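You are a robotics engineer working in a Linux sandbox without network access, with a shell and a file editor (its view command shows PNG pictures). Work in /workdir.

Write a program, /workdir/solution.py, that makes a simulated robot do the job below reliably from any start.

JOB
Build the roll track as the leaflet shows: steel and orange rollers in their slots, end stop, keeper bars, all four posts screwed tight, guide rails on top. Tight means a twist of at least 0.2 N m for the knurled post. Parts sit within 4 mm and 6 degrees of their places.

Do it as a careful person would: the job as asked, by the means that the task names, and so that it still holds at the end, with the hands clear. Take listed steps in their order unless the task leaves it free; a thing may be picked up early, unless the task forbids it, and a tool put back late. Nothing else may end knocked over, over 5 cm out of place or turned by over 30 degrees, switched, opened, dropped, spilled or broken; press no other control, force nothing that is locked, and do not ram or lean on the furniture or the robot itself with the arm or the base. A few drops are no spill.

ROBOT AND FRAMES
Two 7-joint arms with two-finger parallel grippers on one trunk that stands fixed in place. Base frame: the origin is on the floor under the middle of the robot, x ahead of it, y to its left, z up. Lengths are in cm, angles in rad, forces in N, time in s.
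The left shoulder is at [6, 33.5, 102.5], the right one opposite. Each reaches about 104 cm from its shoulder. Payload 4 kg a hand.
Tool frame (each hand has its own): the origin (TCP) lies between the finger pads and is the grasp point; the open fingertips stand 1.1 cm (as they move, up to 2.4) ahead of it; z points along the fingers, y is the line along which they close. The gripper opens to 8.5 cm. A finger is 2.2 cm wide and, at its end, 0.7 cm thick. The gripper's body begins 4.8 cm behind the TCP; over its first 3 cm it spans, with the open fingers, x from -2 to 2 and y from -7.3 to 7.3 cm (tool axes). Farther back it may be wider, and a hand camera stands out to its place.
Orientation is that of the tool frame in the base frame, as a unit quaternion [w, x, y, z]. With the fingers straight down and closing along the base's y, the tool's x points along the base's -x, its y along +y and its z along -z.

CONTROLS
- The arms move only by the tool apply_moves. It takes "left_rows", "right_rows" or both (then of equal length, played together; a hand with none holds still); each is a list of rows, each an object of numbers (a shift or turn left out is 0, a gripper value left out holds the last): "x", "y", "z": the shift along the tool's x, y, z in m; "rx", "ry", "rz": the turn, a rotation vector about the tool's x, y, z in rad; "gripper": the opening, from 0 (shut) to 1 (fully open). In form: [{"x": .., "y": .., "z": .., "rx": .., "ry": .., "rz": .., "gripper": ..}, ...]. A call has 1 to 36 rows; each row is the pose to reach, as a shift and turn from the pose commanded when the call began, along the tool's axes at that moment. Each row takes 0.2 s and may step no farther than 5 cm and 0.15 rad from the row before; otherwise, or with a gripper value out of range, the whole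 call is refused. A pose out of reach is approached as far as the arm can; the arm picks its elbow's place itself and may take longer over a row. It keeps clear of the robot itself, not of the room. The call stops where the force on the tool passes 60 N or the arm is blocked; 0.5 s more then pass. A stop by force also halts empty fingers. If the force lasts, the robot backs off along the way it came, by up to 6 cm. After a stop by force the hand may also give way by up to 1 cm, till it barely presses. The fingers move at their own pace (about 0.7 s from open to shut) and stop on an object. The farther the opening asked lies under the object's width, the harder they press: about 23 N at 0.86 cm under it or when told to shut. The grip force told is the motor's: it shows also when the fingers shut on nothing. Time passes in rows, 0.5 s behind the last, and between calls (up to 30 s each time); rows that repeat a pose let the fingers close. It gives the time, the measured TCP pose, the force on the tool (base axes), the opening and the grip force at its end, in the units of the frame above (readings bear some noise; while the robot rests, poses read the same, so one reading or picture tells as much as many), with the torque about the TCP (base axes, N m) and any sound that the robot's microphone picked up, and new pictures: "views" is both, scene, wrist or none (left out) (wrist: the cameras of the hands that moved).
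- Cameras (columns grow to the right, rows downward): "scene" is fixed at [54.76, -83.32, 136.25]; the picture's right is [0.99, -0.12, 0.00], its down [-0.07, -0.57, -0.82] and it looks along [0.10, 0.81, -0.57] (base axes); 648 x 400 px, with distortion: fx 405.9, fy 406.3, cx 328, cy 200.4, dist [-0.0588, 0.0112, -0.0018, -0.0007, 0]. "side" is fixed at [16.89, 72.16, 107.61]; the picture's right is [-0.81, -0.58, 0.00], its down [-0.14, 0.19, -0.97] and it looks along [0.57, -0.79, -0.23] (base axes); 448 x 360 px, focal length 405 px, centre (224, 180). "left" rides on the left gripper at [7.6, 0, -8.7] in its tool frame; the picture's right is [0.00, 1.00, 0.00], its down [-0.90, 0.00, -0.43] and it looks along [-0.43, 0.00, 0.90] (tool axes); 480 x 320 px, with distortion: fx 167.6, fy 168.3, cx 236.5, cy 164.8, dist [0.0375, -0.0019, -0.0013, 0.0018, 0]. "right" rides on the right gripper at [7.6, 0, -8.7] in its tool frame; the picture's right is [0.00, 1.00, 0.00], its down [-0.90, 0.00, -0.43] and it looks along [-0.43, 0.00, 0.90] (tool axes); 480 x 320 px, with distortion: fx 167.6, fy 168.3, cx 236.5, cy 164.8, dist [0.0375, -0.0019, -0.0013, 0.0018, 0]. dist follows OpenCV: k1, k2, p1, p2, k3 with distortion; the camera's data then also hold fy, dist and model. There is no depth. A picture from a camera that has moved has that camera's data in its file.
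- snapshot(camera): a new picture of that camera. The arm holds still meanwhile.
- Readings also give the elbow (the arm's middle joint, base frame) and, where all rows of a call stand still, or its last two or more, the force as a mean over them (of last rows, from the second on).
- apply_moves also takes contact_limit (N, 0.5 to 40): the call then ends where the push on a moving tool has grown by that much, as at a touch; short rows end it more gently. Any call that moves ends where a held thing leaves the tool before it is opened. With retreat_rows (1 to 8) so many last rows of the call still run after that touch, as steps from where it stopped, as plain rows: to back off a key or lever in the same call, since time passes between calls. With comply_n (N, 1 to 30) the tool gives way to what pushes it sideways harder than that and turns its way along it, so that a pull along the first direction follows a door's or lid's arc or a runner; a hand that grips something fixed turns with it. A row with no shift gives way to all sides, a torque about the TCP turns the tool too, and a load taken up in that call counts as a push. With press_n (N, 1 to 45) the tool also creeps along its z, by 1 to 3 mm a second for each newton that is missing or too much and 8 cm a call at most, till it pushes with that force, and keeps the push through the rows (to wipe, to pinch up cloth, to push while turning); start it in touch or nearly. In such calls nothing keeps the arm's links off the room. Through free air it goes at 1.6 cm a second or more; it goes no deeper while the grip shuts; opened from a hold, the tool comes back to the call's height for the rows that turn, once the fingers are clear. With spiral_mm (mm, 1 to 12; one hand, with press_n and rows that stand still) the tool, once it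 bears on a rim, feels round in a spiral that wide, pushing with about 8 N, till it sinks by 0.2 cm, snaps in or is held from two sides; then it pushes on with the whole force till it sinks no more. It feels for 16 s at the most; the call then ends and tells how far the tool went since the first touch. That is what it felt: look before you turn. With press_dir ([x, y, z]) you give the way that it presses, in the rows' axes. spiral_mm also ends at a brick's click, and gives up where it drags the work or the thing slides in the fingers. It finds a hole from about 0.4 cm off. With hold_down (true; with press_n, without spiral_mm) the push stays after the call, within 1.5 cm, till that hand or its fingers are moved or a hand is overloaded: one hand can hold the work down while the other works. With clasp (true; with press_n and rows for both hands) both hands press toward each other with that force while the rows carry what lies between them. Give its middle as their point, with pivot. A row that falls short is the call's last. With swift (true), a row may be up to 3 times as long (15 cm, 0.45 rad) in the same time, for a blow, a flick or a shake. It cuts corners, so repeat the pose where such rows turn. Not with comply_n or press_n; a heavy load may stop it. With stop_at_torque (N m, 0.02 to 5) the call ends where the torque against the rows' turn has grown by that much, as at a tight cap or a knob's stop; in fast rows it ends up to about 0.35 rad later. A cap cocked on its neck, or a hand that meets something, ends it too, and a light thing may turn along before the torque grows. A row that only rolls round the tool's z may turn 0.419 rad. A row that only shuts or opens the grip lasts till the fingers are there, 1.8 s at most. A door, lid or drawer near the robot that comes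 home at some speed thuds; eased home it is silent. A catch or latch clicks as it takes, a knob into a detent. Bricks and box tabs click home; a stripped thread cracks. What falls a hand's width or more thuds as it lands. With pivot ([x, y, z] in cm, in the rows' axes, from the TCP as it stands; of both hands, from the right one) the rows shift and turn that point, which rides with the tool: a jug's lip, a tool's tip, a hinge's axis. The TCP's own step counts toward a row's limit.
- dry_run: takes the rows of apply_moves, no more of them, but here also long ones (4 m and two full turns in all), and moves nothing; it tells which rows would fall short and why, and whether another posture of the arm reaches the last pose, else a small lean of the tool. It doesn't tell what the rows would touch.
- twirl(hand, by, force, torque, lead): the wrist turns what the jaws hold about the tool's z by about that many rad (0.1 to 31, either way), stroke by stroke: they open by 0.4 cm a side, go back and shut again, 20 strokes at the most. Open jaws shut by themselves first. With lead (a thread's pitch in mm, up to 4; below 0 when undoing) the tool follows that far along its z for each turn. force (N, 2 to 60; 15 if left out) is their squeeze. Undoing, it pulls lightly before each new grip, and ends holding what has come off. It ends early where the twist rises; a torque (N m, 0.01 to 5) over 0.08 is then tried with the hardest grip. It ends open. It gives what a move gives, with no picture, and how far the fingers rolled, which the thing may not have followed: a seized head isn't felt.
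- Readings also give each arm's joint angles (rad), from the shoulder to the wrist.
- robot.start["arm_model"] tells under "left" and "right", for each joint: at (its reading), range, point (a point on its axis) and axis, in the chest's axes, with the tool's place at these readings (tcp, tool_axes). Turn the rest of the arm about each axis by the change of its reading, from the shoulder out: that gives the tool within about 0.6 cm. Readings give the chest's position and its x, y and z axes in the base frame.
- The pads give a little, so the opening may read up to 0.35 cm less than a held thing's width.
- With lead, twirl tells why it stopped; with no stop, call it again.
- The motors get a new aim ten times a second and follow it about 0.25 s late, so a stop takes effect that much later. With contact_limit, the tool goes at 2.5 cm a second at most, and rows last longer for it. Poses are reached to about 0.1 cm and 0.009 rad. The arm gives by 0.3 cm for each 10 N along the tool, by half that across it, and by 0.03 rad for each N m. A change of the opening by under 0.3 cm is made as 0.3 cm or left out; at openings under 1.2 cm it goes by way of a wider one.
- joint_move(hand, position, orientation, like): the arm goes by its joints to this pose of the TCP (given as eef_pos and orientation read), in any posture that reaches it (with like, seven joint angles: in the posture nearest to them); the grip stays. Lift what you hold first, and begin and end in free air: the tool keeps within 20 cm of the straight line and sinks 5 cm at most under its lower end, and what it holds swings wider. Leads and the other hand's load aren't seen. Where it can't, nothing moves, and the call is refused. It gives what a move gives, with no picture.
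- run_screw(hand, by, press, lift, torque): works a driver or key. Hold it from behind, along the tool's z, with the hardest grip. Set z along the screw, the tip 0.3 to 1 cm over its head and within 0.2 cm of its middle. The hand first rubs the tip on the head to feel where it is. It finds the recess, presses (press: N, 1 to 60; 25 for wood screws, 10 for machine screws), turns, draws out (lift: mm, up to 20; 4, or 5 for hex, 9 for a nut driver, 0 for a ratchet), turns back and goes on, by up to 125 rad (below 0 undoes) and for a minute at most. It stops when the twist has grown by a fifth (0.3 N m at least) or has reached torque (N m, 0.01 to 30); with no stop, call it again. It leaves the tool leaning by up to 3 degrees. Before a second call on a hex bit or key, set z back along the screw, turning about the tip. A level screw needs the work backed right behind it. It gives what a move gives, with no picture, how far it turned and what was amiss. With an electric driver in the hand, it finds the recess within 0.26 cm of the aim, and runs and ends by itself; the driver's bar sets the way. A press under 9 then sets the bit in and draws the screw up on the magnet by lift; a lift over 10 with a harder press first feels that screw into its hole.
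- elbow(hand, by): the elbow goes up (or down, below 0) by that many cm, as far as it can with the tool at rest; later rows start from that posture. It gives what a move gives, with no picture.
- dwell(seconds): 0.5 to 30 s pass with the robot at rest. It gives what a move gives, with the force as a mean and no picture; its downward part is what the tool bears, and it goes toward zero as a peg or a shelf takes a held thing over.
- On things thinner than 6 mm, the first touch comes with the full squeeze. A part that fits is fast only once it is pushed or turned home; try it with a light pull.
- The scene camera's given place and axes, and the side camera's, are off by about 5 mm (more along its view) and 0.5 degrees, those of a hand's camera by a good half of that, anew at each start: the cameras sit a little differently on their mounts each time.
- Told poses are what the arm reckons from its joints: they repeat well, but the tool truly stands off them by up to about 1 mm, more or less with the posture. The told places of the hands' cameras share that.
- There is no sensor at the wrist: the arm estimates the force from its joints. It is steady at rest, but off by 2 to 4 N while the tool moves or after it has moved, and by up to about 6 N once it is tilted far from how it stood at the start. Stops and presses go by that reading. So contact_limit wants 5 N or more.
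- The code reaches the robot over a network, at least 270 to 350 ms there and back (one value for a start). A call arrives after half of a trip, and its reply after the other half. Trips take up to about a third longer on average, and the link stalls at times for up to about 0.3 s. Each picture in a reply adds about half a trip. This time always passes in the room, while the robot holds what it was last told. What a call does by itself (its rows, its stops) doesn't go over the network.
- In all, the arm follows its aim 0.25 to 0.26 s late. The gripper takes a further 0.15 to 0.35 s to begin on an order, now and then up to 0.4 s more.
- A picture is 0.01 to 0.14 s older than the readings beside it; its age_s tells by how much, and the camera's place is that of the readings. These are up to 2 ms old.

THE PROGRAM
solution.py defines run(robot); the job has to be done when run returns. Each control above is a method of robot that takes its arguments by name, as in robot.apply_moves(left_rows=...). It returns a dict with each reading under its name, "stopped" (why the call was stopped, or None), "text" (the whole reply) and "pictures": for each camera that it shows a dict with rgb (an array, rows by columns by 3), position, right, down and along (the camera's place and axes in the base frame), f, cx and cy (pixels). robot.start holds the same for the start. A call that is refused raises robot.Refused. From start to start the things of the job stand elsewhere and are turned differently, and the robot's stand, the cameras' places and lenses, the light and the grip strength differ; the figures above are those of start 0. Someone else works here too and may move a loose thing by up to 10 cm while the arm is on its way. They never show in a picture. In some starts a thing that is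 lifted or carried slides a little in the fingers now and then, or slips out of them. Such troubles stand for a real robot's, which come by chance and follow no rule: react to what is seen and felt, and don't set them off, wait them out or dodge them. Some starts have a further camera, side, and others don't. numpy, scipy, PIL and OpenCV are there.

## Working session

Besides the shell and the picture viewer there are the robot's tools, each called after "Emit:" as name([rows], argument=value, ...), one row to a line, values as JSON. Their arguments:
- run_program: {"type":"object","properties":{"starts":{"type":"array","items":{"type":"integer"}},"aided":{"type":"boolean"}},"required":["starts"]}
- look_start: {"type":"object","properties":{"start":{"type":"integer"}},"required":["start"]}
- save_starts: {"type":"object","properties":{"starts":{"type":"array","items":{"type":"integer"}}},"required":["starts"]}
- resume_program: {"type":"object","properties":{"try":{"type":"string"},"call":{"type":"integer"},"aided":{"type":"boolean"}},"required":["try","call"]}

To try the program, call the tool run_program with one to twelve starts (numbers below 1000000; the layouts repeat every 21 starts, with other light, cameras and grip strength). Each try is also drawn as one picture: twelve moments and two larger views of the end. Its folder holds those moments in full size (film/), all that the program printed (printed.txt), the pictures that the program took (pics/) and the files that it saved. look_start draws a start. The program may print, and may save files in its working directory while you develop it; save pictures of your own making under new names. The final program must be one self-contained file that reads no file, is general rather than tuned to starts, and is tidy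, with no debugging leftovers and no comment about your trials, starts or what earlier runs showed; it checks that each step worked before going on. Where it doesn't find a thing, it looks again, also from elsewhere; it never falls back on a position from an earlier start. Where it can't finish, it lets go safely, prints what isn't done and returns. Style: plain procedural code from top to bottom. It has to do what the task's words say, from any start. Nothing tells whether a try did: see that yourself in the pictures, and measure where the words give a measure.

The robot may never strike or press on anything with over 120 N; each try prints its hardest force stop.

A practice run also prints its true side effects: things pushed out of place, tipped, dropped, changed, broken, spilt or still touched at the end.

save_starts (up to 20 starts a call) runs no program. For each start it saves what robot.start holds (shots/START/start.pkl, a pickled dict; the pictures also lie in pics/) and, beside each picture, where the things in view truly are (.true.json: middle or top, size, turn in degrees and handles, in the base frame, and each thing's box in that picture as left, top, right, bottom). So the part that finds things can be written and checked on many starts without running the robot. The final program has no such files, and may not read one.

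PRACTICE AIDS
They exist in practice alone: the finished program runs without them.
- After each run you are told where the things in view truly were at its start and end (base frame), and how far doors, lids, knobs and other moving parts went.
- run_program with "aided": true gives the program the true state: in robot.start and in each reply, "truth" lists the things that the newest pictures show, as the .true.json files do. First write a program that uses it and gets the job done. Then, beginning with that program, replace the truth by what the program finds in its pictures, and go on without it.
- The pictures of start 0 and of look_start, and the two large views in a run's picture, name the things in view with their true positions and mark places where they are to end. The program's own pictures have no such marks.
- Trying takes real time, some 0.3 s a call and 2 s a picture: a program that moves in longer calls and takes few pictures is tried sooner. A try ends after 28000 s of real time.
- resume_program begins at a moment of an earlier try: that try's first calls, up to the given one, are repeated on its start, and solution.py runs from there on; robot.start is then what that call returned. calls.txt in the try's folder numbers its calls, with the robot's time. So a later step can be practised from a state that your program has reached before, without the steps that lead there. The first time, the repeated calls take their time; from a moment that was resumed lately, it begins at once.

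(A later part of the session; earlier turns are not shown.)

```bash
cd /workdir && for s in 4 5 6 7; do echo "=== $s"; grep -E "twirl|TEXT fingers|== step 1[0-3]|lowered|SETBACK" runs/012_start$s/log.txt | awk '/== step 10/{f=1} f' | sed -E "s/ r n0| l n0//; s/F\[[^]]*\]//; s/'//g; s/fingers rolled: //; s/it turns too hard, or the strokes slip, at about/HARD/; s/the twist at the wrist rose to the torque asked for/ROSE/g" | grep -v "^ #.*xx" | paste -sd' ' | sed -E 's/ #/\n#/g; s/== /\n== /g' | sed -E 's/stopped: HARD.*//; s/ +/ /g' | cut -c1-170 | head -42; done
```

```text
=== 4

== step 10 post after call 237 lowered 0.53 
#252 638s twirl {by: 15.0, lead: 1.0, torque: 0.35} [69.2, 8.79, 82.74] w3.92 TEXT 14.312 | strokes: 6 
#253 706s twirl {by: 15.0, lead: 1.0, torque: 0.35} [69.16, 8.78, 82.59] w3.92 HARD 0.31 N m TEXT 10.751 | strokes: 6 | 
#254 731s twirl {by: 2.0, lead: 0.0, torque: 0.35} [69.13, 8.79, 82.69] w3.92 HARD 0.30 N m TEXT 1.571 | strokes: 4 | 
== step 11 post after call 258 lowered 0.53 
#272 833s twirl {by: 15.0, lead: 1.0, torque: 0.35} [69.07, -7.46, 82.65] w3.92 TEXT 14.992 | strokes: 6 
#273 904s twirl {by: 15.0, lead: 1.0, torque: 0.35} [69.02, -7.39, 82.45] w3.96 TEXT 12.095 | strokes: 7 
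#274 979s twirl {by: 15.0, lead: 1.0, torque: 0.35} [69.0, -7.4, 82.53] w3.96 TEXT 9.477 | strokes: 8 
#275 1051s twirl {by: 15.0, lead: 1.0, torque: 0.35} [68.96, -7.38, 82.55] w4.03 HARD 0.31 N m TEXT 8.5 | strokes: 8 | 
#276 1061s twirl {by: 2.0, lead: 0.0, torque: 0.35} [68.98, -7.42, 82.55] w3.92 TEXT 2.007 | strokes: 2 
#277 1121s twirl {by: 15.0, lead: 1.0, torque: 0.35} [69.03, -7.43, 82.58] w3.96 TEXT 7.732 | strokes: 5 SETBACK the post does not get tight 
#290 1188s twirl {by: 15.0, lead: 1.0, torque: 0.35} [69.01, -7.4, 82.93] w3.92 HARD 0.27 N m TEXT 3.316 | strokes: 4 | 
#291 1198s twirl {by: 2.0, lead: 0.0, torque: 0.35} [69.02, -7.35, 82.9] w4.00 TEXT 2.007 | strokes: 2 
#292 1270s twirl {by: 15.0, lead: 1.0, torque: 0.35} [69.05, -7.36, 82.94] w3.89 TEXT 13.439 | strokes: 5 
#293 1350s twirl {by: 15.0, lead: 1.0, torque: 0.35} [68.95, -7.39, 82.96] w3.92 TEXT 10.821 | strokes: 8 
#294 1422s twirl {by: 15.0, lead: 1.0, torque: 0.35} [69.21, -7.39, 83.5] w1.48 the grip shut on nothing TEXT 8.447 | strokes: 7 | stopped: the grip shut on nothing 
#295 1430s twirl {by: 2.0, lead: 0.0, torque: 0.35} [68.93, -7.12, 83.49] w2.39 TEXT 2.007 | strokes: 2 
#296 1506s twirl {by: 15.0, lead: 1.0, torque: 0.35} [68.88, -7.46, 83.55] w2.32 HARD 0.17 N m TEXT 10.297 | strokes: 8 | 
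#309 1596s twirl {by: 15.0, lead: 1.0, torque: 0.35} [69.08, -7.27, 82.96] w3.92 TEXT 9.599 | strokes: 8 
#310 1657s twirl {by: 15.0, lead: 1.0, torque: 0.35} [68.94, -7.46, 82.94] w3.92 TEXT 9.425 | strokes: 6 
#311 1724s twirl {by: 15.0, lead: 1.0, torque: 0.35} [68.95, -7.45, 82.89] w3.92 HARD 0.24 N m TEXT 6.702 | strokes: 7 | 
#312 1734s twirl {by: 2.0, lead: 0.0, torque: 0.35} [69.02, -7.4, 82.9] w3.92 TEXT 2.007 | strokes: 2 
#313 1806s twirl {by: 15.0, lead: 1.0, torque: 0.35} [68.99, -7.43, 82.98] w3.92 TEXT 13.09 | strokes: 5 
#314 1876s twirl {by: 15.0, lead: 1.0, torque: 0.35} [68.97, -7.47, 83.06] w4.00 TEXT 12.566 | strokes: 5 SETBACK the post does not get tight 
#327 1984s twirl {by: 15.0, lead: 1.0, torque: 0.35} [68.94, -7.45, 82.99] w3.92 TEXT 14.992 | strokes: 6 
#328 2057s twirl {by: 15.0, lead: 1.0, torque: 0.35} [69.01, -7.4, 83.05] w3.92 TEXT 13.614 | strokes: 5 
#329 2097s twirl {by: 15.0, lead: 1.0, torque: 0.35} [68.93, -7.46, 83.02] w3.96 HARD 0.28 N m TEXT 3.089 | strokes: 4 | 
#330 2107s twirl {by: 2.0, lead: 0.0, torque: 0.35} [68.96, -7.45, 83.04] w4.03 TEXT 2.007 | strokes: 2 
#331 2178s twirl {by: 15.0, lead: 1.0, torque: 0.35} [68.93, -7.45, 83.09] w4.00 TEXT 13.265 | strokes: 5 
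#332 2196s twirl {by: 15.0, lead: 1.0, torque: 0.35} [69.06, -7.38, 83.47] w1.48 the grip shut on nothing TEXT 0.0 | strokes: 0 | stopped: the grip shut on nothing 
#333 2204s twirl {by: 2.0, lead: 0.0, torque: 0.35} [68.78, -7.16, 83.52] w2.32 TEXT 2.007 | strokes: 2 
#334 2270s twirl {by: 15.0, lead: 1.0, torque: 0.35} [69.31, -6.88, 83.64] w2.45 TEXT 13.788 | strokes: 5 SETBACK the post does not get tight 
#347 2365s twirl {by: 15.0, lead: 1.0, torque: 0.35} [68.88, -7.61, 82.84] w4.03 TEXT 12.915 | strokes: 5 
#348 2406s twirl {by: 15.0, lead: 1.0, torque: 0.35} [68.86, -7.5, 82.85] w3.92 HARD 0.32 N m TEXT 3.089 | strokes: 4 | 
#349 2416s twirl {by: 2.0, lead: 0.0, torque: 0.35} [68.97, -7.47, 82.85] w3.92 TEXT 2.007 | strokes: 2 
#350 2485s twirl {by: 15.0, lead: 1.0, torque: 0.35} [69.03, -7.43, 82.89] w4.00 TEXT 13.265 | strokes: 5 
#351 2527s twirl {by: 15.0, lead: 1.0, torque: 0.35} [68.87, -7.53, 82.92] w3.92 HARD 0.29 N m TEXT 3.264 | strokes: 4 | 
#352 2536s twirl {by: 2.0, lead: 0.0, torque: 0.35} [69.0, -7.4, 82.9] w3.92 TEXT 2.007 | strokes: 2 
#353 2579s twirl {by: 15.0, lead: 1.0, torque: 0.35} [68.97, -7.5, 83.02] w3.92 HARD 0.32 N m TEXT 4.433 | strokes: 4 | 
#354 2589s twirl {by: 2.0, lead: 0.0, torque: 0.35} [68.93, -7.54, 83.03] w4.00 TEXT 2.007 | strokes: 2 
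#355 2651s twirl {by: 15.0, lead: 1.0, torque: 0.35} [68.98, -7.43, 83.1] w3.92 TEXT 12.566 | strokes: 5 SETBACK the post does not get tight 
=== 5

== step 10 post after call 246 lowered 0.44 
#260 648s twirl {by: 15.0, lead: 1.0, torque: 0.35} [69.17, 8.77, 82.73] w3.92 TEXT 14.137 | strokes: 6 
#261 714s twirl {by: 15.0, lead: 1.0, torque: 0.35} [69.14, 8.83, 82.63] w3.92 ROSE TEXT 11.17 | strokes: 6 | stopped: ROSE 
#262 728s twirl {by: 2.0, lead: 0.0, torque: 0.35} [69.16, 8.82, 82.6] w3.92 ROSE TEXT 0.541 | strokes: 2 | stopped: ROSE 
== step 11 post after call 266 lowered 0.47 
#280 831s twirl {by: 15.0, lead: 1.0, torque: 0.35} [68.89, -7.43, 82.57] w3.92 TEXT 14.992 | strokes: 6 
#281 888s twirl {by: 15.0, lead: 1.0, torque: 0.35} [68.92, -7.47, 82.37] w3.92 ROSE TEXT 10.681 | strokes: 6 | stopped: ROSE 
#282 901s twirl {by: 2.0, lead: 0.0, torque: 0.35} [68.92, -7.52, 82.39] w3.87 ROSE TEXT 0.035 | strokes: 2 | stopped: ROSE 
== step 12 post after call 286 lowered 0.48 
#302 1016s twirl {by: 15.0, lead: 1.0, torque: 0.35} [54.98, 9.08, 82.89] w3.87 TEXT 14.835 | strokes: 6 
#303 1093s twirl {by: 15.0, lead: 1.0, torque: 0.35} [54.96, 9.06, 82.67] w3.92 TEXT 11.519 | strokes: 7 
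#304 1107s twirl {by: 15.0, lead: 1.0, torque: 0.35} [54.97, 9.04, 82.72] w4.00 ROSE TEXT 0.227 | strokes: 2 | stopped: ROSE 
#305 1119s twirl {by: 2.0, lead: 0.0, torque: 0.35} [54.99, 9.02, 82.72] w3.87 ROSE TEXT 0.035 | strokes: 2 | stopped: ROSE 
== step 13 post after call 309 lowered 0.47 
#322 1217s twirl {by: 15.0, lead: 1.0, torque: 0.35} [54.7, -7.17, 82.65] w3.92 TEXT 14.992 | strokes: 6 
#323 1273s twirl {by: 15.0, lead: 1.0, torque: 0.35} [54.73, -7.23, 82.52] w4.00 ROSE TEXT 10.507 | strokes: 6 | stopped: ROSE 
#324 1292s twirl {by: 2.0, lead: 0.0, torque: 0.35} [54.71, -7.21, 82.55] w3.92 TEXT 2.007 | strokes: 3 
#325 1340s twirl {by: 15.0, lead: 1.0, torque: 0.35} [54.73, -7.18, 82.58] w3.92 ROSE TEXT 3.7 | strokes: 5 | stopped: ROSE 
#326 1349s twirl {by: 2.0, lead: 0.0, torque: 0.35} [54.7, -7.21, 82.6] w3.87 TEXT 2.007 | strokes: 2 
#327 1374s twirl {by: 15.0, lead: 1.0, torque: 0.35} [54.76, -7.18, 82.68] w3.92 ROSE TEXT 1.047 | strokes: 3 | stopped: ROSE 
#328 1384s twirl {by: 2.0, lead: 0.0, torque: 0.35} [54.69, -7.15, 82.72] w4.00 TEXT 2.007 | strokes: 2 
#329 1452s twirl {by: 15.0, lead: 1.0, torque: 0.35} [54.71, -7.21, 82.75] w3.87 ROSE TEXT 8.779 | strokes: 7 | stopped: ROSE 
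#330 1485s twirl {by: 2.0, lead: 0.0, torque: 0.35} [54.72, -7.17, 82.84] w3.87 ROSE TEXT 1.571 | strokes: 5 | stopped: ROSE lowered -0.02 lowered 1.49
=== 6

== step 10 post after call 231 lowered 0.48 
#244 640s twirl {by: 15.0, lead: 1.0, torque: 0.35} [69.08, 9.17, 82.7] w3.92 TEXT 14.137 | strokes: 6 
#245 708s twirl {by: 15.0, lead: 1.0, torque: 0.35} [69.08, 9.17, 82.56] w3.92 HARD 0.32 N m TEXT 11.065 | strokes: 6 | 
#246 726s twirl {by: 2.0, lead: 0.0, torque: 0.35} [69.17, 9.22, 82.62] w3.92 TEXT 2.007 | strokes: 2 
#247 802s twirl {by: 15.0, lead: 1.0, torque: 0.35} [69.09, 9.18, 82.7] w3.99 ROSE TEXT 6.772 | strokes: 8 | stopped: ROSE 
#248 812s twirl {by: 2.0, lead: 0.0, torque: 0.35} [69.11, 9.18, 82.73] w3.92 TEXT 2.007 | strokes: 2 
#249 883s twirl {by: 15.0, lead: 1.0, torque: 0.35} [69.12, 9.21, 82.84] w3.92 TEXT 8.395 | strokes: 7 
#250 960s twirl {by: 15.0, lead: 1.0, torque: 0.35} [69.11, 9.23, 82.96] w3.99 TEXT 9.233 | strokes: 9 SETBACK the post does not get tight 
#263 1021s twirl {by: 15.0, lead: 1.0, torque: 0.35} [69.13, 9.17, 83.07] w3.99 ROSE TEXT 2.566 | strokes: 4 | stopped: ROSE 
#264 1030s twirl {by: 2.0, lead: 0.0, torque: 0.35} [69.09, 9.15, 83.1] w3.92 TEXT 2.007 | strokes: 2 
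#265 1067s twirl {by: 15.0, lead: 1.0, torque: 0.35} [69.27, 9.17, 83.52] w1.47 the grip shut on nothing TEXT 3.84 | strokes: 2 | stopped: the grip shut on nothing 
#266 1076s twirl {by: 2.0, lead: 0.0, torque: 0.35} [69.04, 8.75, 83.61] w2.31 TEXT 2.007 | strokes: 2 
#267 1144s twirl {by: 15.0, lead: 1.0, torque: 0.35} [68.58, 9.17, 83.67] w2.42 TEXT 13.788 | strokes: 5 
#268 1182s twirl {by: 15.0, lead: 1.0, torque: 0.35} [69.09, 9.22, 83.73] w2.42 HARD 0.26 N m TEXT 3.142 | strokes: 4 | 
#269 1191s twirl {by: 2.0, lead: 0.0, torque: 0.35} [69.05, 9.1, 83.72] w2.42 TEXT 2.007 | strokes: 2 
#270 1261s twirl {by: 15.0, lead: 1.0, torque: 0.35} [68.76, 9.16, 83.85] w2.42 TEXT 13.265 | strokes: 5 
#271 1303s twirl {by: 15.0, lead: 1.0, torque: 0.35} [69.13, 9.18, 83.89] w2.31 HARD 0.17 N m TEXT 4.451 | strokes: 4 | 
#272 1320s twirl {by: 2.0, lead: 0.0, torque: 0.35} [69.01, 9.12, 83.88] w2.42 TEXT 2.007 | strokes: 3 
#273 1387s twirl {by: 15.0, lead: 1.0, torque: 0.35} [69.15, 9.13, 83.99] w2.42 TEXT 13.265 | strokes: 5 SETBACK the post does not get tight 
#286 1504s twirl {by: 15.0, lead: 1.0, torque: 0.35} [68.99, 9.44, 83.57] w3.99 TEXT 9.879 | strokes: 8 
#287 1566s twirl {by: 15.0, lead: 1.0, torque: 0.35} [69.22, 9.31, 83.59] w2.31 HARD 0.18 N m TEXT 6.58 | strokes: 9 | 
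#288 1582s twirl {by: 2.0, lead: 0.0, torque: 0.35} [69.25, 9.17, 83.58] w2.42 TEXT 2.007 | strokes: 3 
#289 1608s twirl {by: 15.0, lead: 1.0, torque: 0.35} [69.24, 9.1, 83.57] w2.42 HARD 0.20 N m TEXT 0.942 | strokes: 3 | 
#290 1617s twirl {by: 2.0, lead: 0.0, torque: 0.35} [69.5, 9.5, 83.61] w2.31 TEXT 2.007 | strokes: 2 
#291 1680s twirl {by: 15.0, lead: 1.0, torque: 0.35} [69.93, 9.26, 83.63] w2.42 TEXT 13.265 | strokes: 5 
#292 1735s twirl {by: 15.0, lead: 1.0, torque: 0.35} [69.2, 9.15, 83.72] w4.30 HARD 0.18 N m TEXT 3.281 | strokes: 6 | 
#293 1745s twirl {by: 2.0, lead: 0.0, torque: 0.35} [69.34, 9.25, 83.71] w2.42 TEXT 2.007 | strokes: 2 
#294 1807s twirl {by: 15.0, lead: 1.0, torque: 0.35} [69.45, 9.24, 83.7] w2.42 TEXT 13.09 | strokes: 5 SETBACK the post does not get tight 
#307 1881s twirl {by: 15.0, lead: 1.0, torque: 0.35} [69.22, 9.2, 83.11] w3.92 ROSE TEXT 2.758 | strokes: 5 | stopped: ROSE 
#308 1891s twirl {by: 2.0, lead: 0.0, torque: 0.35} [69.23, 9.25, 83.13] w3.92 TEXT 2.007 | strokes: 2 
#309 1912s twirl {by: 15.0, lead: 1.0, torque: 0.35} [69.36, 9.19, 83.51] w1.47 the grip shut on nothing TEXT 0.698 | strokes: 1 | stopped: the grip shut on nothing 
#310 1921s twirl {by: 2.0, lead: 0.0, torque: 0.35} [69.15, 8.63, 83.59] w2.31 TEXT 2.007 | strokes: 2 
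#311 1992s twirl {by: 15.0, lead: 1.0, torque: 0.35} [69.32, 9.31, 83.86] w2.42 TEXT 13.788 | strokes: 5 
#312 2030s twirl {by: 15.0, lead: 1.0, torque: 0.35} [69.24, 9.19, 83.88] w2.42 HARD 0.25 N m TEXT 3.142 | strokes: 4 | 
#313 2039s twirl {by: 2.0, lead: 0.0, torque: 0.35} [69.3, 9.45, 83.89] w2.31 TEXT 2.007 | strokes: 2 
#314 2107s twirl {by: 15.0, lead: 1.0, torque: 0.35} [69.65, 9.3, 84.03] w2.42 TEXT 13.439 | strokes: 5 
#315 2174s twirl {by: 15.0, lead: 1.0, torque: 0.35} [69.74, 9.17, 84.14] w2.42 TEXT 12.566 | strokes: 5 SETBACK the post does not get tight 
#328 2285s twirl {by: 15.0, lead: 1.0, torque: 0.35} [69.21, 9.26, 83.08] w3.92 ROSE TEXT 10.332 | strokes: 8 | stopped: ROSE 
#329 2294s twirl {by: 2.0, lead: 0.0, torque: 0.35} [69.23, 9.23, 83.07] w4.03 TEXT 2.007 | strokes: 2 
#330 2363s twirl {by: 15.0, lead: 1.0, torque: 0.35} [69.19, 9.18, 83.08] w3.92 ROSE TEXT 6.144 | strokes: 9 | stopped: ROSE 
#331 2374s twirl {by: 2.0, lead: 0.0, torque: 0.35} [69.2, 9.25, 83.12] w3.92 TEXT 2.007 | strokes: 2 
=== 7

== step 10 post after call 239 lowered 0.4 
#252 654s twirl {by: 15.0, lead: 1.0, torque: 0.35} [68.86, 7.99, 82.8] w3.90 TEXT 14.312 | strokes: 6 
#253 721s twirl {by: 15.0, lead: 1.0, torque: 0.35} [68.86, 7.96, 82.64] w3.90 ROSE TEXT 10.996 | strokes: 6 | stopped: ROSE 
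#254 734s twirl {by: 2.0, lead: 0.0, torque: 0.35} [68.87, 7.91, 82.64] w4.00 ROSE TEXT 0.017 | strokes: 2 | stopped: ROSE 
== step 11 post after call 258 lowered 0.39 
#271 835s twirl {by: 15.0, lead: 1.0, torque: 0.35} [68.98, -8.31, 82.87] w3.90 TEXT 14.992 | strokes: 6 
#272 891s twirl {by: 15.0, lead: 1.0, torque: 0.35} [68.91, -8.28, 82.69] w3.87 ROSE TEXT 10.228 | strokes: 6 | stopped: ROSE 
#273 917s twirl {by: 2.0, lead: 0.0, torque: 0.35} [68.99, -8.37, 82.75] w3.97 ROSE TEXT 1.92 | strokes: 4 | stopped: ROSE 
== step 12 post after call 277 lowered 0.44 
#293 1031s twirl {by: 15.0, lead: 1.0, torque: 0.35} [54.63, 7.93, 82.65] w3.90 TEXT 14.835 | strokes: 6 
#294 1106s twirl {by: 15.0, lead: 1.0, torque: 0.35} [54.65, 7.9, 82.58] w3.87 ROSE TEXT 10.542 | strokes: 7 | stopped: ROSE 
#295 1118s twirl {by: 2.0, lead: 0.0, torque: 0.35} [54.69, 7.9, 82.58] w3.87 ROSE TEXT 0.209 | strokes: 2 | stopped: ROSE 
== step 13 post after call 299 lowered 0.44 
#314 1222s twirl {by: 15.0, lead: 1.0, torque: 0.35} [54.85, -8.37, 82.77] w3.90 TEXT 14.992 | strokes: 6 
#315 1300s twirl {by: 15.0, lead: 1.0, torque: 0.35} [54.8, -8.33, 82.69] w3.90 TEXT 11.205 | strokes: 8 
#316 1312s twirl {by: 15.0, lead: 1.0, torque: 0.35} [54.78, -8.32, 82.69] w3.90 ROSE TEXT 0.017 | strokes: 2 | stopped: ROSE 
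#317 1326s twirl {by: 2.0, lead: 0.0, torque: 0.35} [54.81, -8.32, 82.68] w3.97 ROSE TEXT 0.506 | strokes: 2 | stopped: ROSE lowered -0.0 lowered -0.04
```

```bash
cd /workdir && awk '/== step 15/{f=1} f' runs/012_start5/log.txt | cut -c1-260; echo; awk '/== step 16/{f=1} f' runs/012_start7/log.txt | cut -c1-260
```

```text
== step 15 guide rail after call 355
plan guide rail right 99.0 3.2 [ 65.58 -61.    76.82] 0
 #356 1555s apply_moves  l n19 [47.86, 42.12, 99.29] F[1.1, 0.8, 2.1] w0.00 
 #357 1558s apply_moves  r n11 [65.67, -60.97, 90.21] F[0.0, 2.4, 0.0] w3.17 
 #358 1559s apply_moves {'views': 'wrist'} r n1 [65.65, -60.96, 90.23] F[0.1, 2.5, -0.1] w3.17 
track guide rail 0.73 [-0.01  0.1   0.  ] -0.18
plan guide rail right 99.0 3.2 [ 65.57 -60.9   76.82] 0
 #359 1561s apply_moves  r n2 [65.62, -60.89, 90.24] F[1.4, 2.3, 0.5] w3.17 
 #360 1567s apply_moves {'contact_limit': 8} r n27 [65.49, -60.85, 76.67] F[0.2, 2.7, 0.5] w3.17 
 #361 1569s apply_moves  r n1 [65.48, -60.85, 76.78] F[0.6, 3.0, -0.1] w1.60 
 #362 1571s apply_moves  r n9 [65.53, -60.83, 90.22] F[0.5, 1.9, -0.1] w1.60 
 #363 1577s apply_moves  r n25 [54.95, 0.44, 90.27] F[1.1, 2.9, 0.6] w1.60 
 #364 1578s apply_moves {'views': 'wrist'} r n1 [54.93, 0.42, 90.26] F[1.1, 2.8, 0.5] w1.60 
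loose guide rail 0.58 0.55 [ 0.11 -0.03  0.05] [ 0.01 -1.39 -0.05]
grip guide rail 0.55 0.6 [ 0.07 -0.03  0.01]
frame 0.93 [-0.13 -0.11 -0.01] 0.11
 #365 1580s apply_moves  r n2 [54.87, 0.27, 88.83] F[-0.1, 2.5, 0.6] w1.60 
 #366 1581s apply_moves {'views': 'wrist'} r n1 [54.86, 0.31, 88.85] F[0.2, 2.6, 0.4] w1.60 
loose guide rail 0.54 0.68 [-0.01 -0.05  0.18] [-0.04  2.44  0.17]
grip guide rail 0.53 0.67 [ 0.04 -0.05 -0.  ]
frame 0.93 [-0.03 -0.01 -0.01] -0.02
 #367 1584s apply_moves {'contact_limit': 6} r n10 [54.87, 0.3, 88.06] F[1.9, 2.4, 0.5] w1.60 stopped in row 7 (right hand): the force on the tool changed by as much as was asked; the commanded pose now lies on the row's line, as far along as the tool got
   TEXT stopped in row 7 (right hand): the force on the tool changed by as much as was asked; the commanded pose now lies on the row's line, as far along as the tool got
lowered 1.49
 #368 1590s apply_moves {'press_n': 8, 'spiral_mm': 3} r n3 [54.87, 0.39, 86.72] F[0.4, 2.5, 0.4] w1.60 stopped in row 3 (right hand): it sank and bears again, or is held from two sides; the commanded pose is now the measured one
   TEXT the right tool went since the first touch: [-0.04, 0.07, -1.28] | stopped in row 3 (right hand): it sank and bears again, or is held from two sides; the commanded pose is now the measured one
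spiral 0.1
 #369 1592s apply_moves  r n1 [54.88, 0.37, 86.73] F[0.8, 2.3, 0.0] w2.27 
 #370 1593s apply_moves  r n3 [54.82, 0.36, 89.72] F[0.8, 2.6, -1.1] w2.27 
 #371 1594s apply_moves  r n2 [54.87, 0.46, 89.66] F[1.2, 3.9, 0.5] w0.00 
 #372 1595s apply_moves  r n1 [54.89, 0.45, 89.65] F[1.1, 3.9, 0.6] w0.00 
 #373 1598s apply_moves {'contact_limit': 15} r n9 [54.85, 0.47, 87.42] F[1.2, 2.9, 0.7] w0.00 
tamped -0.04
 #374 1600s apply_moves  r n3 [54.85, 0.45, 91.73] F[0.9, 2.2, -0.6] w0.00 
 #375 1600s apply_moves {'views': 'wrist'} r n1 [54.84, 0.45, 91.7] F[1.0, 2.1, -0.4] w0.00 
frame 0.92 [ 0.   -0.01  0.02] -0.01
track guide rail 0.56 [0.11 0.06 0.  ] -0.76
seated [ 0.19 -0.02]
== step 16 back after call 375
 #376 1605s apply_moves  l n14 [50.71, 10.86, 91.44] F[1.4, 2.9, 1.6] w0.00 r n14 [50.27, -11.89, 91.37] F[0.1, 3.0, 1.3] w0.00 
 #377 1606s apply_moves {'views': 'wrist'} l n1 [50.68, 10.89, 91.44] F[1.0, 3.3, 1.7] w0.00 
 #378 1607s apply_moves {'views': 'wrist'} r n1 [50.29, -11.87, 91.38] F[0.1, 3.0, 1.2] w0.00 
track frame 0.73 [ 0.05  0.05 -0.03] -0.01
 #379 1615s apply_moves {'contact_limit': 8} l n27 [50.74, 10.9, 78.34] F[1.1, 1.3, 2.1] w0.00 r n27 [50.3, -11.73, 78.34] F[0.8, 1.1, 1.4] w0.00 
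 #380 1617s apply_moves  l n6 [52.17, 10.9, 78.33] F[-0.2, 0.4, 2.1] w0.00 r n6 [51.81, -11.77, 78.39] F[-0.6, 1.2, 1.4] w0.00 
 #381 1624s apply_moves  l n34 [61.35, 11.42, 78.41] F[-13.5, -0.2, 7.0] w0.00 r n34 [60.16, -10.89, 78.41] F[-12.2, 1.9, 4.0] w0.00 
 #382 1626s apply_moves  l n3 [60.07, 11.88, 78.31] F[2.0, 1.8, 2.4] w0.00 r n3 [58.81, -11.11, 78.36] F[1.3, 1.6, -0.3] w0.00 
 #383 1628s apply_moves  l n9 [59.22, 11.69, 91.25] F[0.6, 1.4, 1.9] w0.00 r n9 [57.82, -10.96, 91.34] F[0.4, 3.0, 0.0] w0.00 
 #384 1629s apply_moves {'views': 'wrist'} l n1 [59.22, 11.68, 91.23] F[0.8, 1.4, 1.9] w0.00 
 #385 1630s apply_moves {'views': 'wrist'} r n1 [57.84, -10.93, 91.3] F[0.6, 2.6, 0.1] w0.00 
track frame 0.63 [-0.81 -0.44 -0.02] -0.33
== step 17 retire after call 385
 #386 1635s apply_moves  l n14 [47.95, 42.13, 99.26] F[0.8, 1.7, 1.1] w0.00 
 #387 1639s apply_moves  r n14 [47.94, -42.19, 98.85] F[0.6, 2.7, -0.3] w0.00 

== step 16 back after call 361
 #362 1443s apply_moves  l n14 [50.32, 9.66, 91.34] F[-0.7, -0.1, -2.3] w0.00 r n14 [50.31, -13.02, 91.42] F[-0.3, 1.4, -2.2] w0.00 
 #363 1444s apply_moves {'views': 'wrist'} l n1 [50.31, 9.66, 91.38] F[-0.5, 0.1, -2.3] w0.00 
 #364 1445s apply_moves {'views': 'wrist'} r n1 [50.35, -12.99, 91.43] F[0.5, 1.7, -2.2] w0.00 
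track frame 0.84 [ 0.04 -0.06 -0.  ] -0.03
 #365 1452s apply_moves {'contact_limit': 8} l n27 [50.32, 9.61, 78.35] F[0.6, -1.3, -0.3] w0.00 r n27 [50.34, -13.04, 78.47] F[-1.3, 1.0, -3.6] w0.00 
 #366 1454s apply_moves  l n6 [51.77, 9.71, 78.48] F[-1.9, -1.4, -0.7] w0.00 r n6 [51.88, -13.08, 78.33] F[-1.6, 2.0, -0.4] w0.00 
 #367 1462s apply_moves  l n36 [61.12, 8.63, 78.44] F[-10.0, -2.4, 0.4] w0.00 r n36 [63.07, -13.48, 78.37] F[-15.7, 1.2, 2.8] w0.00 
 #368 1466s apply_moves  l n12 [62.8, 8.45, 78.5] F[-12.7, -2.9, 2.0] w0.00 r n12 [65.03, -13.59, 78.44] F[-19.6, 0.8, 3.8] w0.00 
 #369 1467s apply_moves  l n3 [61.36, 8.77, 78.31] F[0.0, -2.7, -2.0] w0.00 r n3 [64.29, -14.15, 78.26] F[-1.0, 0.9, -0.1] w0.00 
 #370 1470s apply_moves  l n9 [60.54, 8.55, 91.43] F[0.1, -1.4, -4.2] w0.00 r n9 [63.19, -14.13, 91.49] F[-1.0, 1.1, -1.0] w0.00 
 #371 1470s apply_moves {'views': 'wrist'} l n1 [60.52, 8.55, 91.36] F[0.1, -1.2, -4.1] w0.00 
 #372 1472s apply_moves {'views': 'wrist'} r n1 [63.19, -14.13, 91.46] F[-1.0, 1.2, -1.0] w0.00 
track frame 0.81 [-1.04 -0.16 -0.01] -1.47
== step 17 retire after call 372
 #373 1477s apply_moves  l n15 [47.82, 42.1, 98.98] F[1.9, -2.2, -2.4] w0.00 
 #374 1480s apply_moves  r n14 [47.82, -42.19, 98.98] F[0.4, 1.4, 0.5] w0.00 
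```

View /workdir/runs/012_start5/film.png

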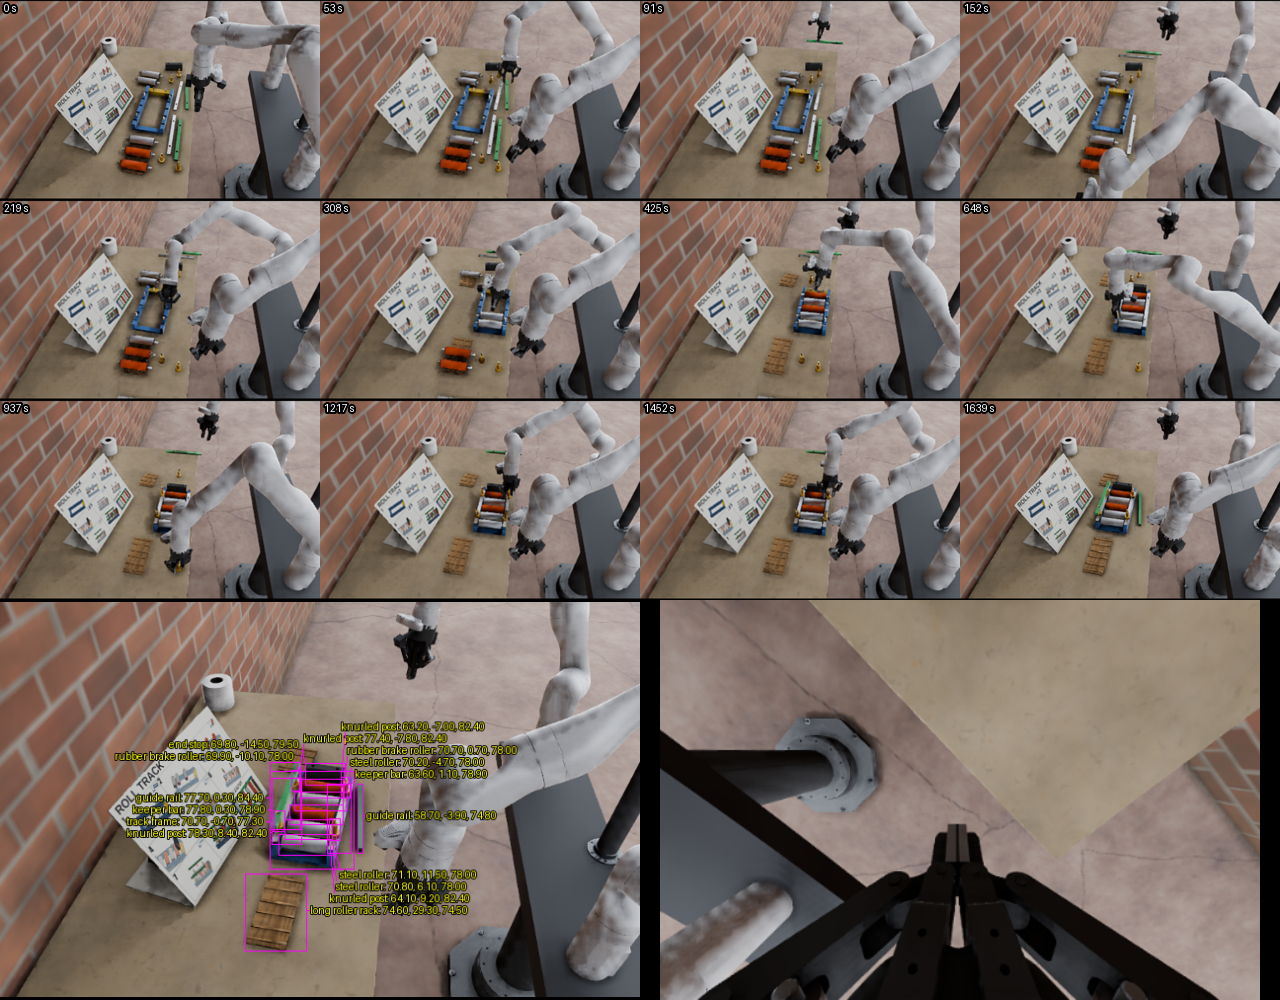

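```bash
cd /workdir && cat ov.py && python3 ov.py 012_start5 377r 378r 384r 385r
```

```text
import pickle,sys,glob
exec(''.join(open('/workdir/src/'+f).read() for f in('a_shapes.py','b_vision.py','c_arms.py','d_job.py')))
np.set_printoptions(suppress=True,linewidth=200)
def note(*a): print(*a)
def loadv(run,n,after=False):
    run=glob.glob('/workdir/runs/'+run+'*')[0]
    ws=sorted(glob.glob(run+'/w*.pkl'));f=run+'/w%04d.pkl'%n
    world.clear();world.update(pickle.load(open(f,'rb')))
    if not world['parts']: world.update(pickle.load(open(run+'/cp01.pkl','rb'))[2])
    r=read(pickle.load(open(run+'/r%04d.pkl'%n,'rb')))
    h=list(r['pictures'])[0];return make_view(h,r['pictures'][h],world['tool'][h],opening(h))
def draw(v,parts=None,k=2,crop=None):
    im=cv2.resize(v['image'],None,fx=k,fy=k,interpolation=cv2.INTER_CUBIC)[:,:,::-1].clip(0,255)
    im=(255*(im/255)**.8).astype('u1').copy()
    for p in (world['parts'] if parts is None else parts):
        l=visible_edges(p,v,world['parts'])[0]
        if len(l):
          for q in project(v,apply(p['pose'],l)):
            x,y=int(round((q[0]+.5)*k-.5)),int(round((q[1]+.5)*k-.5));im[y:y+1+(k>2),x:x+1+(k>2)]=(0,0,255)
    return im
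def refit(v):
    for p in world['parts']:
        if 'hand' in p: measure_grip(p,v)
    if 'frame' in world: fit([world['frame']],[v],(0.3, 0.3, 0.05, 1e-4, 1e-4, 0.02))
if __name__=='__main__':
    ims=[]
    for a in sys.argv[2:]:
        v=loadv(sys.argv[1],int(a.rstrip('rn')))
        if a.endswith('r'): refit(v)
        im=draw(v,[] if a.endswith('n') else None)[:560];cv2.putText(im,a,(5,20),0,.7,(255,255,0),2);ims.append(im)
    if len(ims)%2: ims.append(0*ims[0])
    cv2.imwrite('/workdir/pics/a.png',np.vstack([np.hstack(ims[i:i+2]) for i in range(0,len(ims),2)]))Traceback (most recent call last):
  File "/workdir/ov.py", line 29, in <module>
    if a.endswith('r'): refit(v)
                        ~~~~~^^^
  File "/workdir/ov.py", line 23, in refit
    if 'hand' in p: measure_grip(p,v)
                    ~~~~~~~~~~~~^^^^^
  File "<string>", line 787, in measure_grip
KeyError: None
```

View /workdir/pics/a.png

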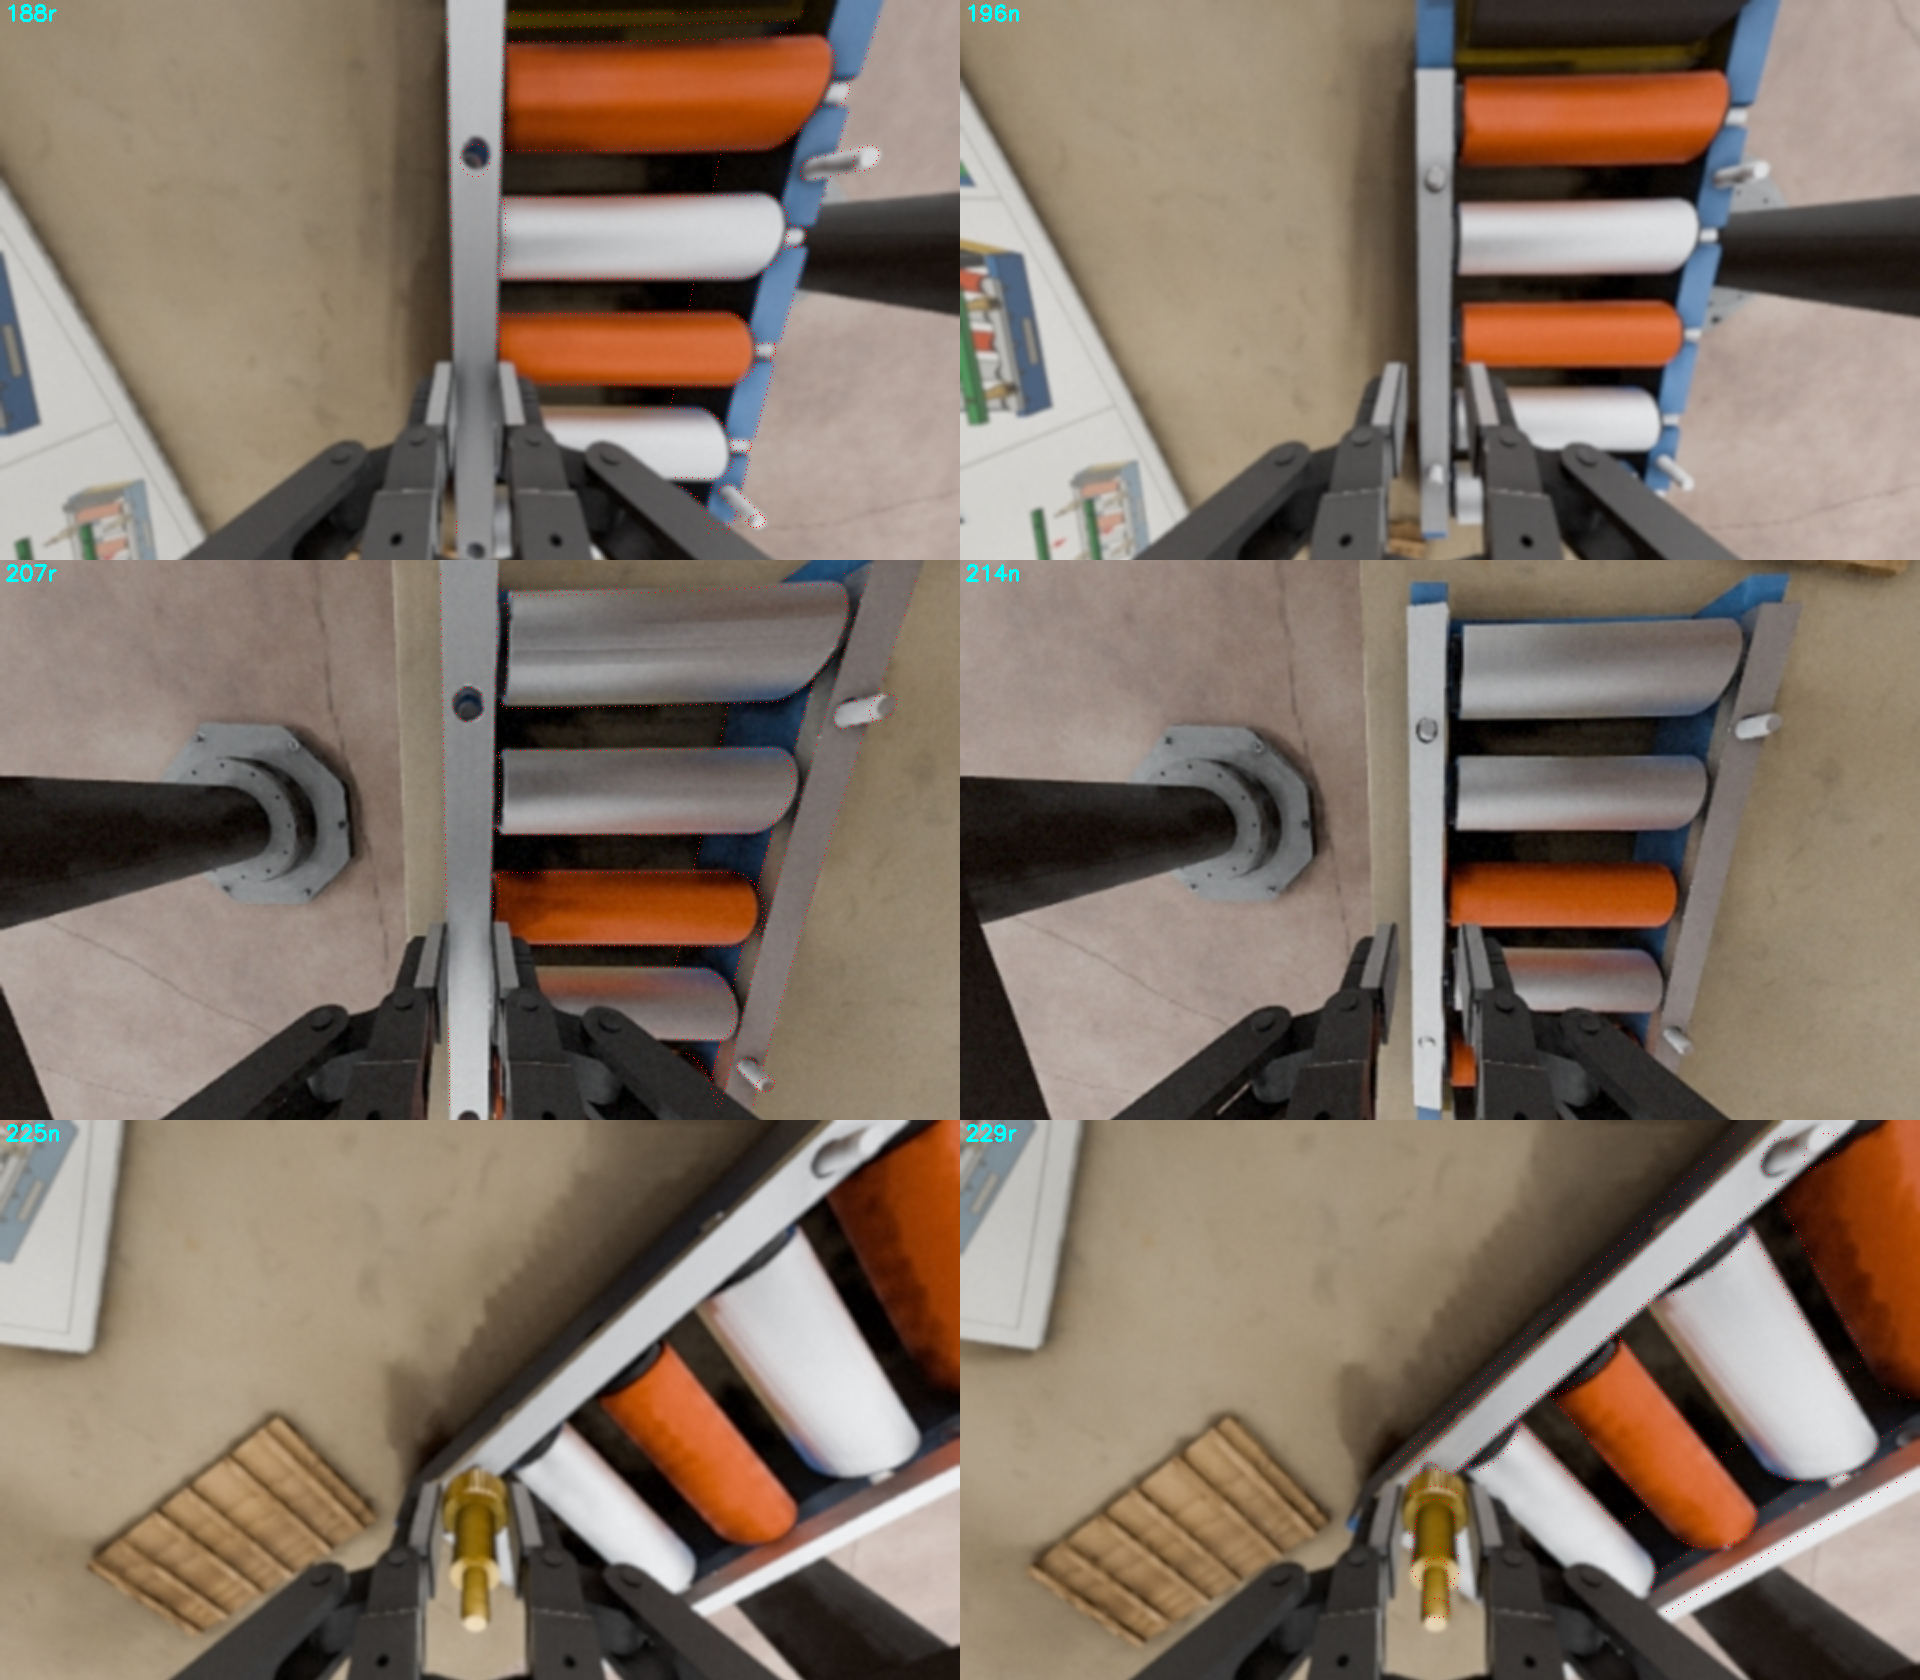

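```bash
cd /workdir && sed -i "s/if 'hand' in p: measure_grip/if p.get('hand'): measure_grip/" ov.py && sed -i 's/def draw(v,parts=None,k=2,crop=None):/def draw(v,parts=None,k=1.5,crop=None):/; s/\[:560\]/[:420]/' ov.py && python3 ov.py 012_start5 377 378 384n 385n
```

```text
(no output)
```

View /workdir/pics/a.png

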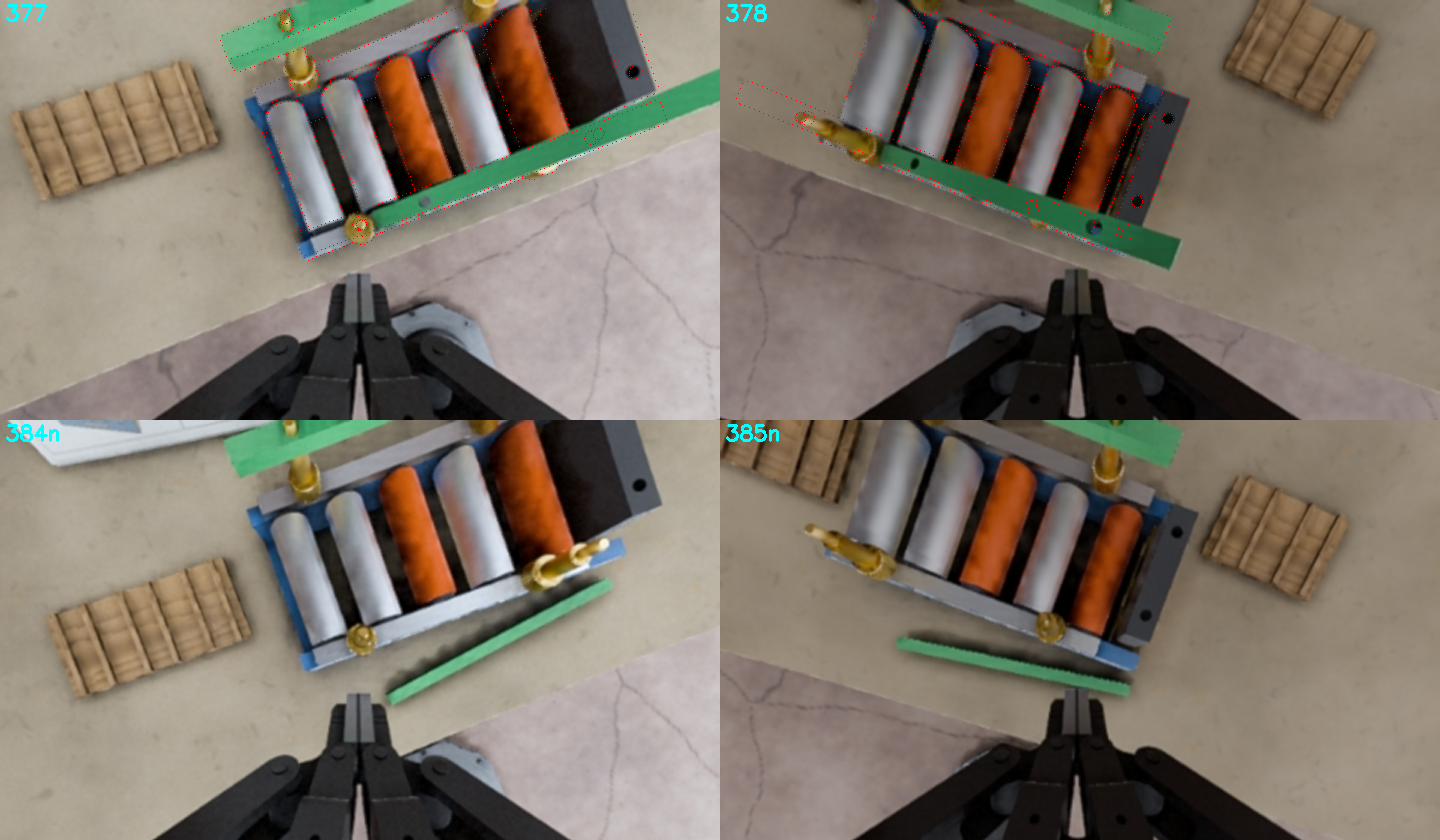

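```bash
cd /workdir && python3 ov.py 012_start5 364r 366r 375 355 && grep -n "" runs/012_start5/calls.txt | sed -n 368,378p | cut -c1-200
```

```text
loose guide rail 0.58 0.55 [ 0.11 -0.03  0.05] [ 0.01 -1.39 -0.05]
grip guide rail 0.55 0.6 [ 0.07 -0.03  0.01]
loose guide rail 0.54 0.68 [-0.01 -0.05  0.18] [-0.04  2.44  0.17]
grip guide rail 0.53 0.67 [ 0.04 -0.05 -0.  ]
368:368 1590.3 s apply_moves
369:369 1591.7 s apply_moves
370:370 1593.1 s apply_moves
371:371 1594.4 s apply_moves
372:372 1595.4 s apply_moves
373:373 1598.0 s apply_moves
374:374 1599.5 s apply_moves
375:375 1600.5 s apply_moves
376:376 1604.8 s apply_moves
377:377 1605.8 s apply_moves
378:378 1607.0 s apply_moves
```

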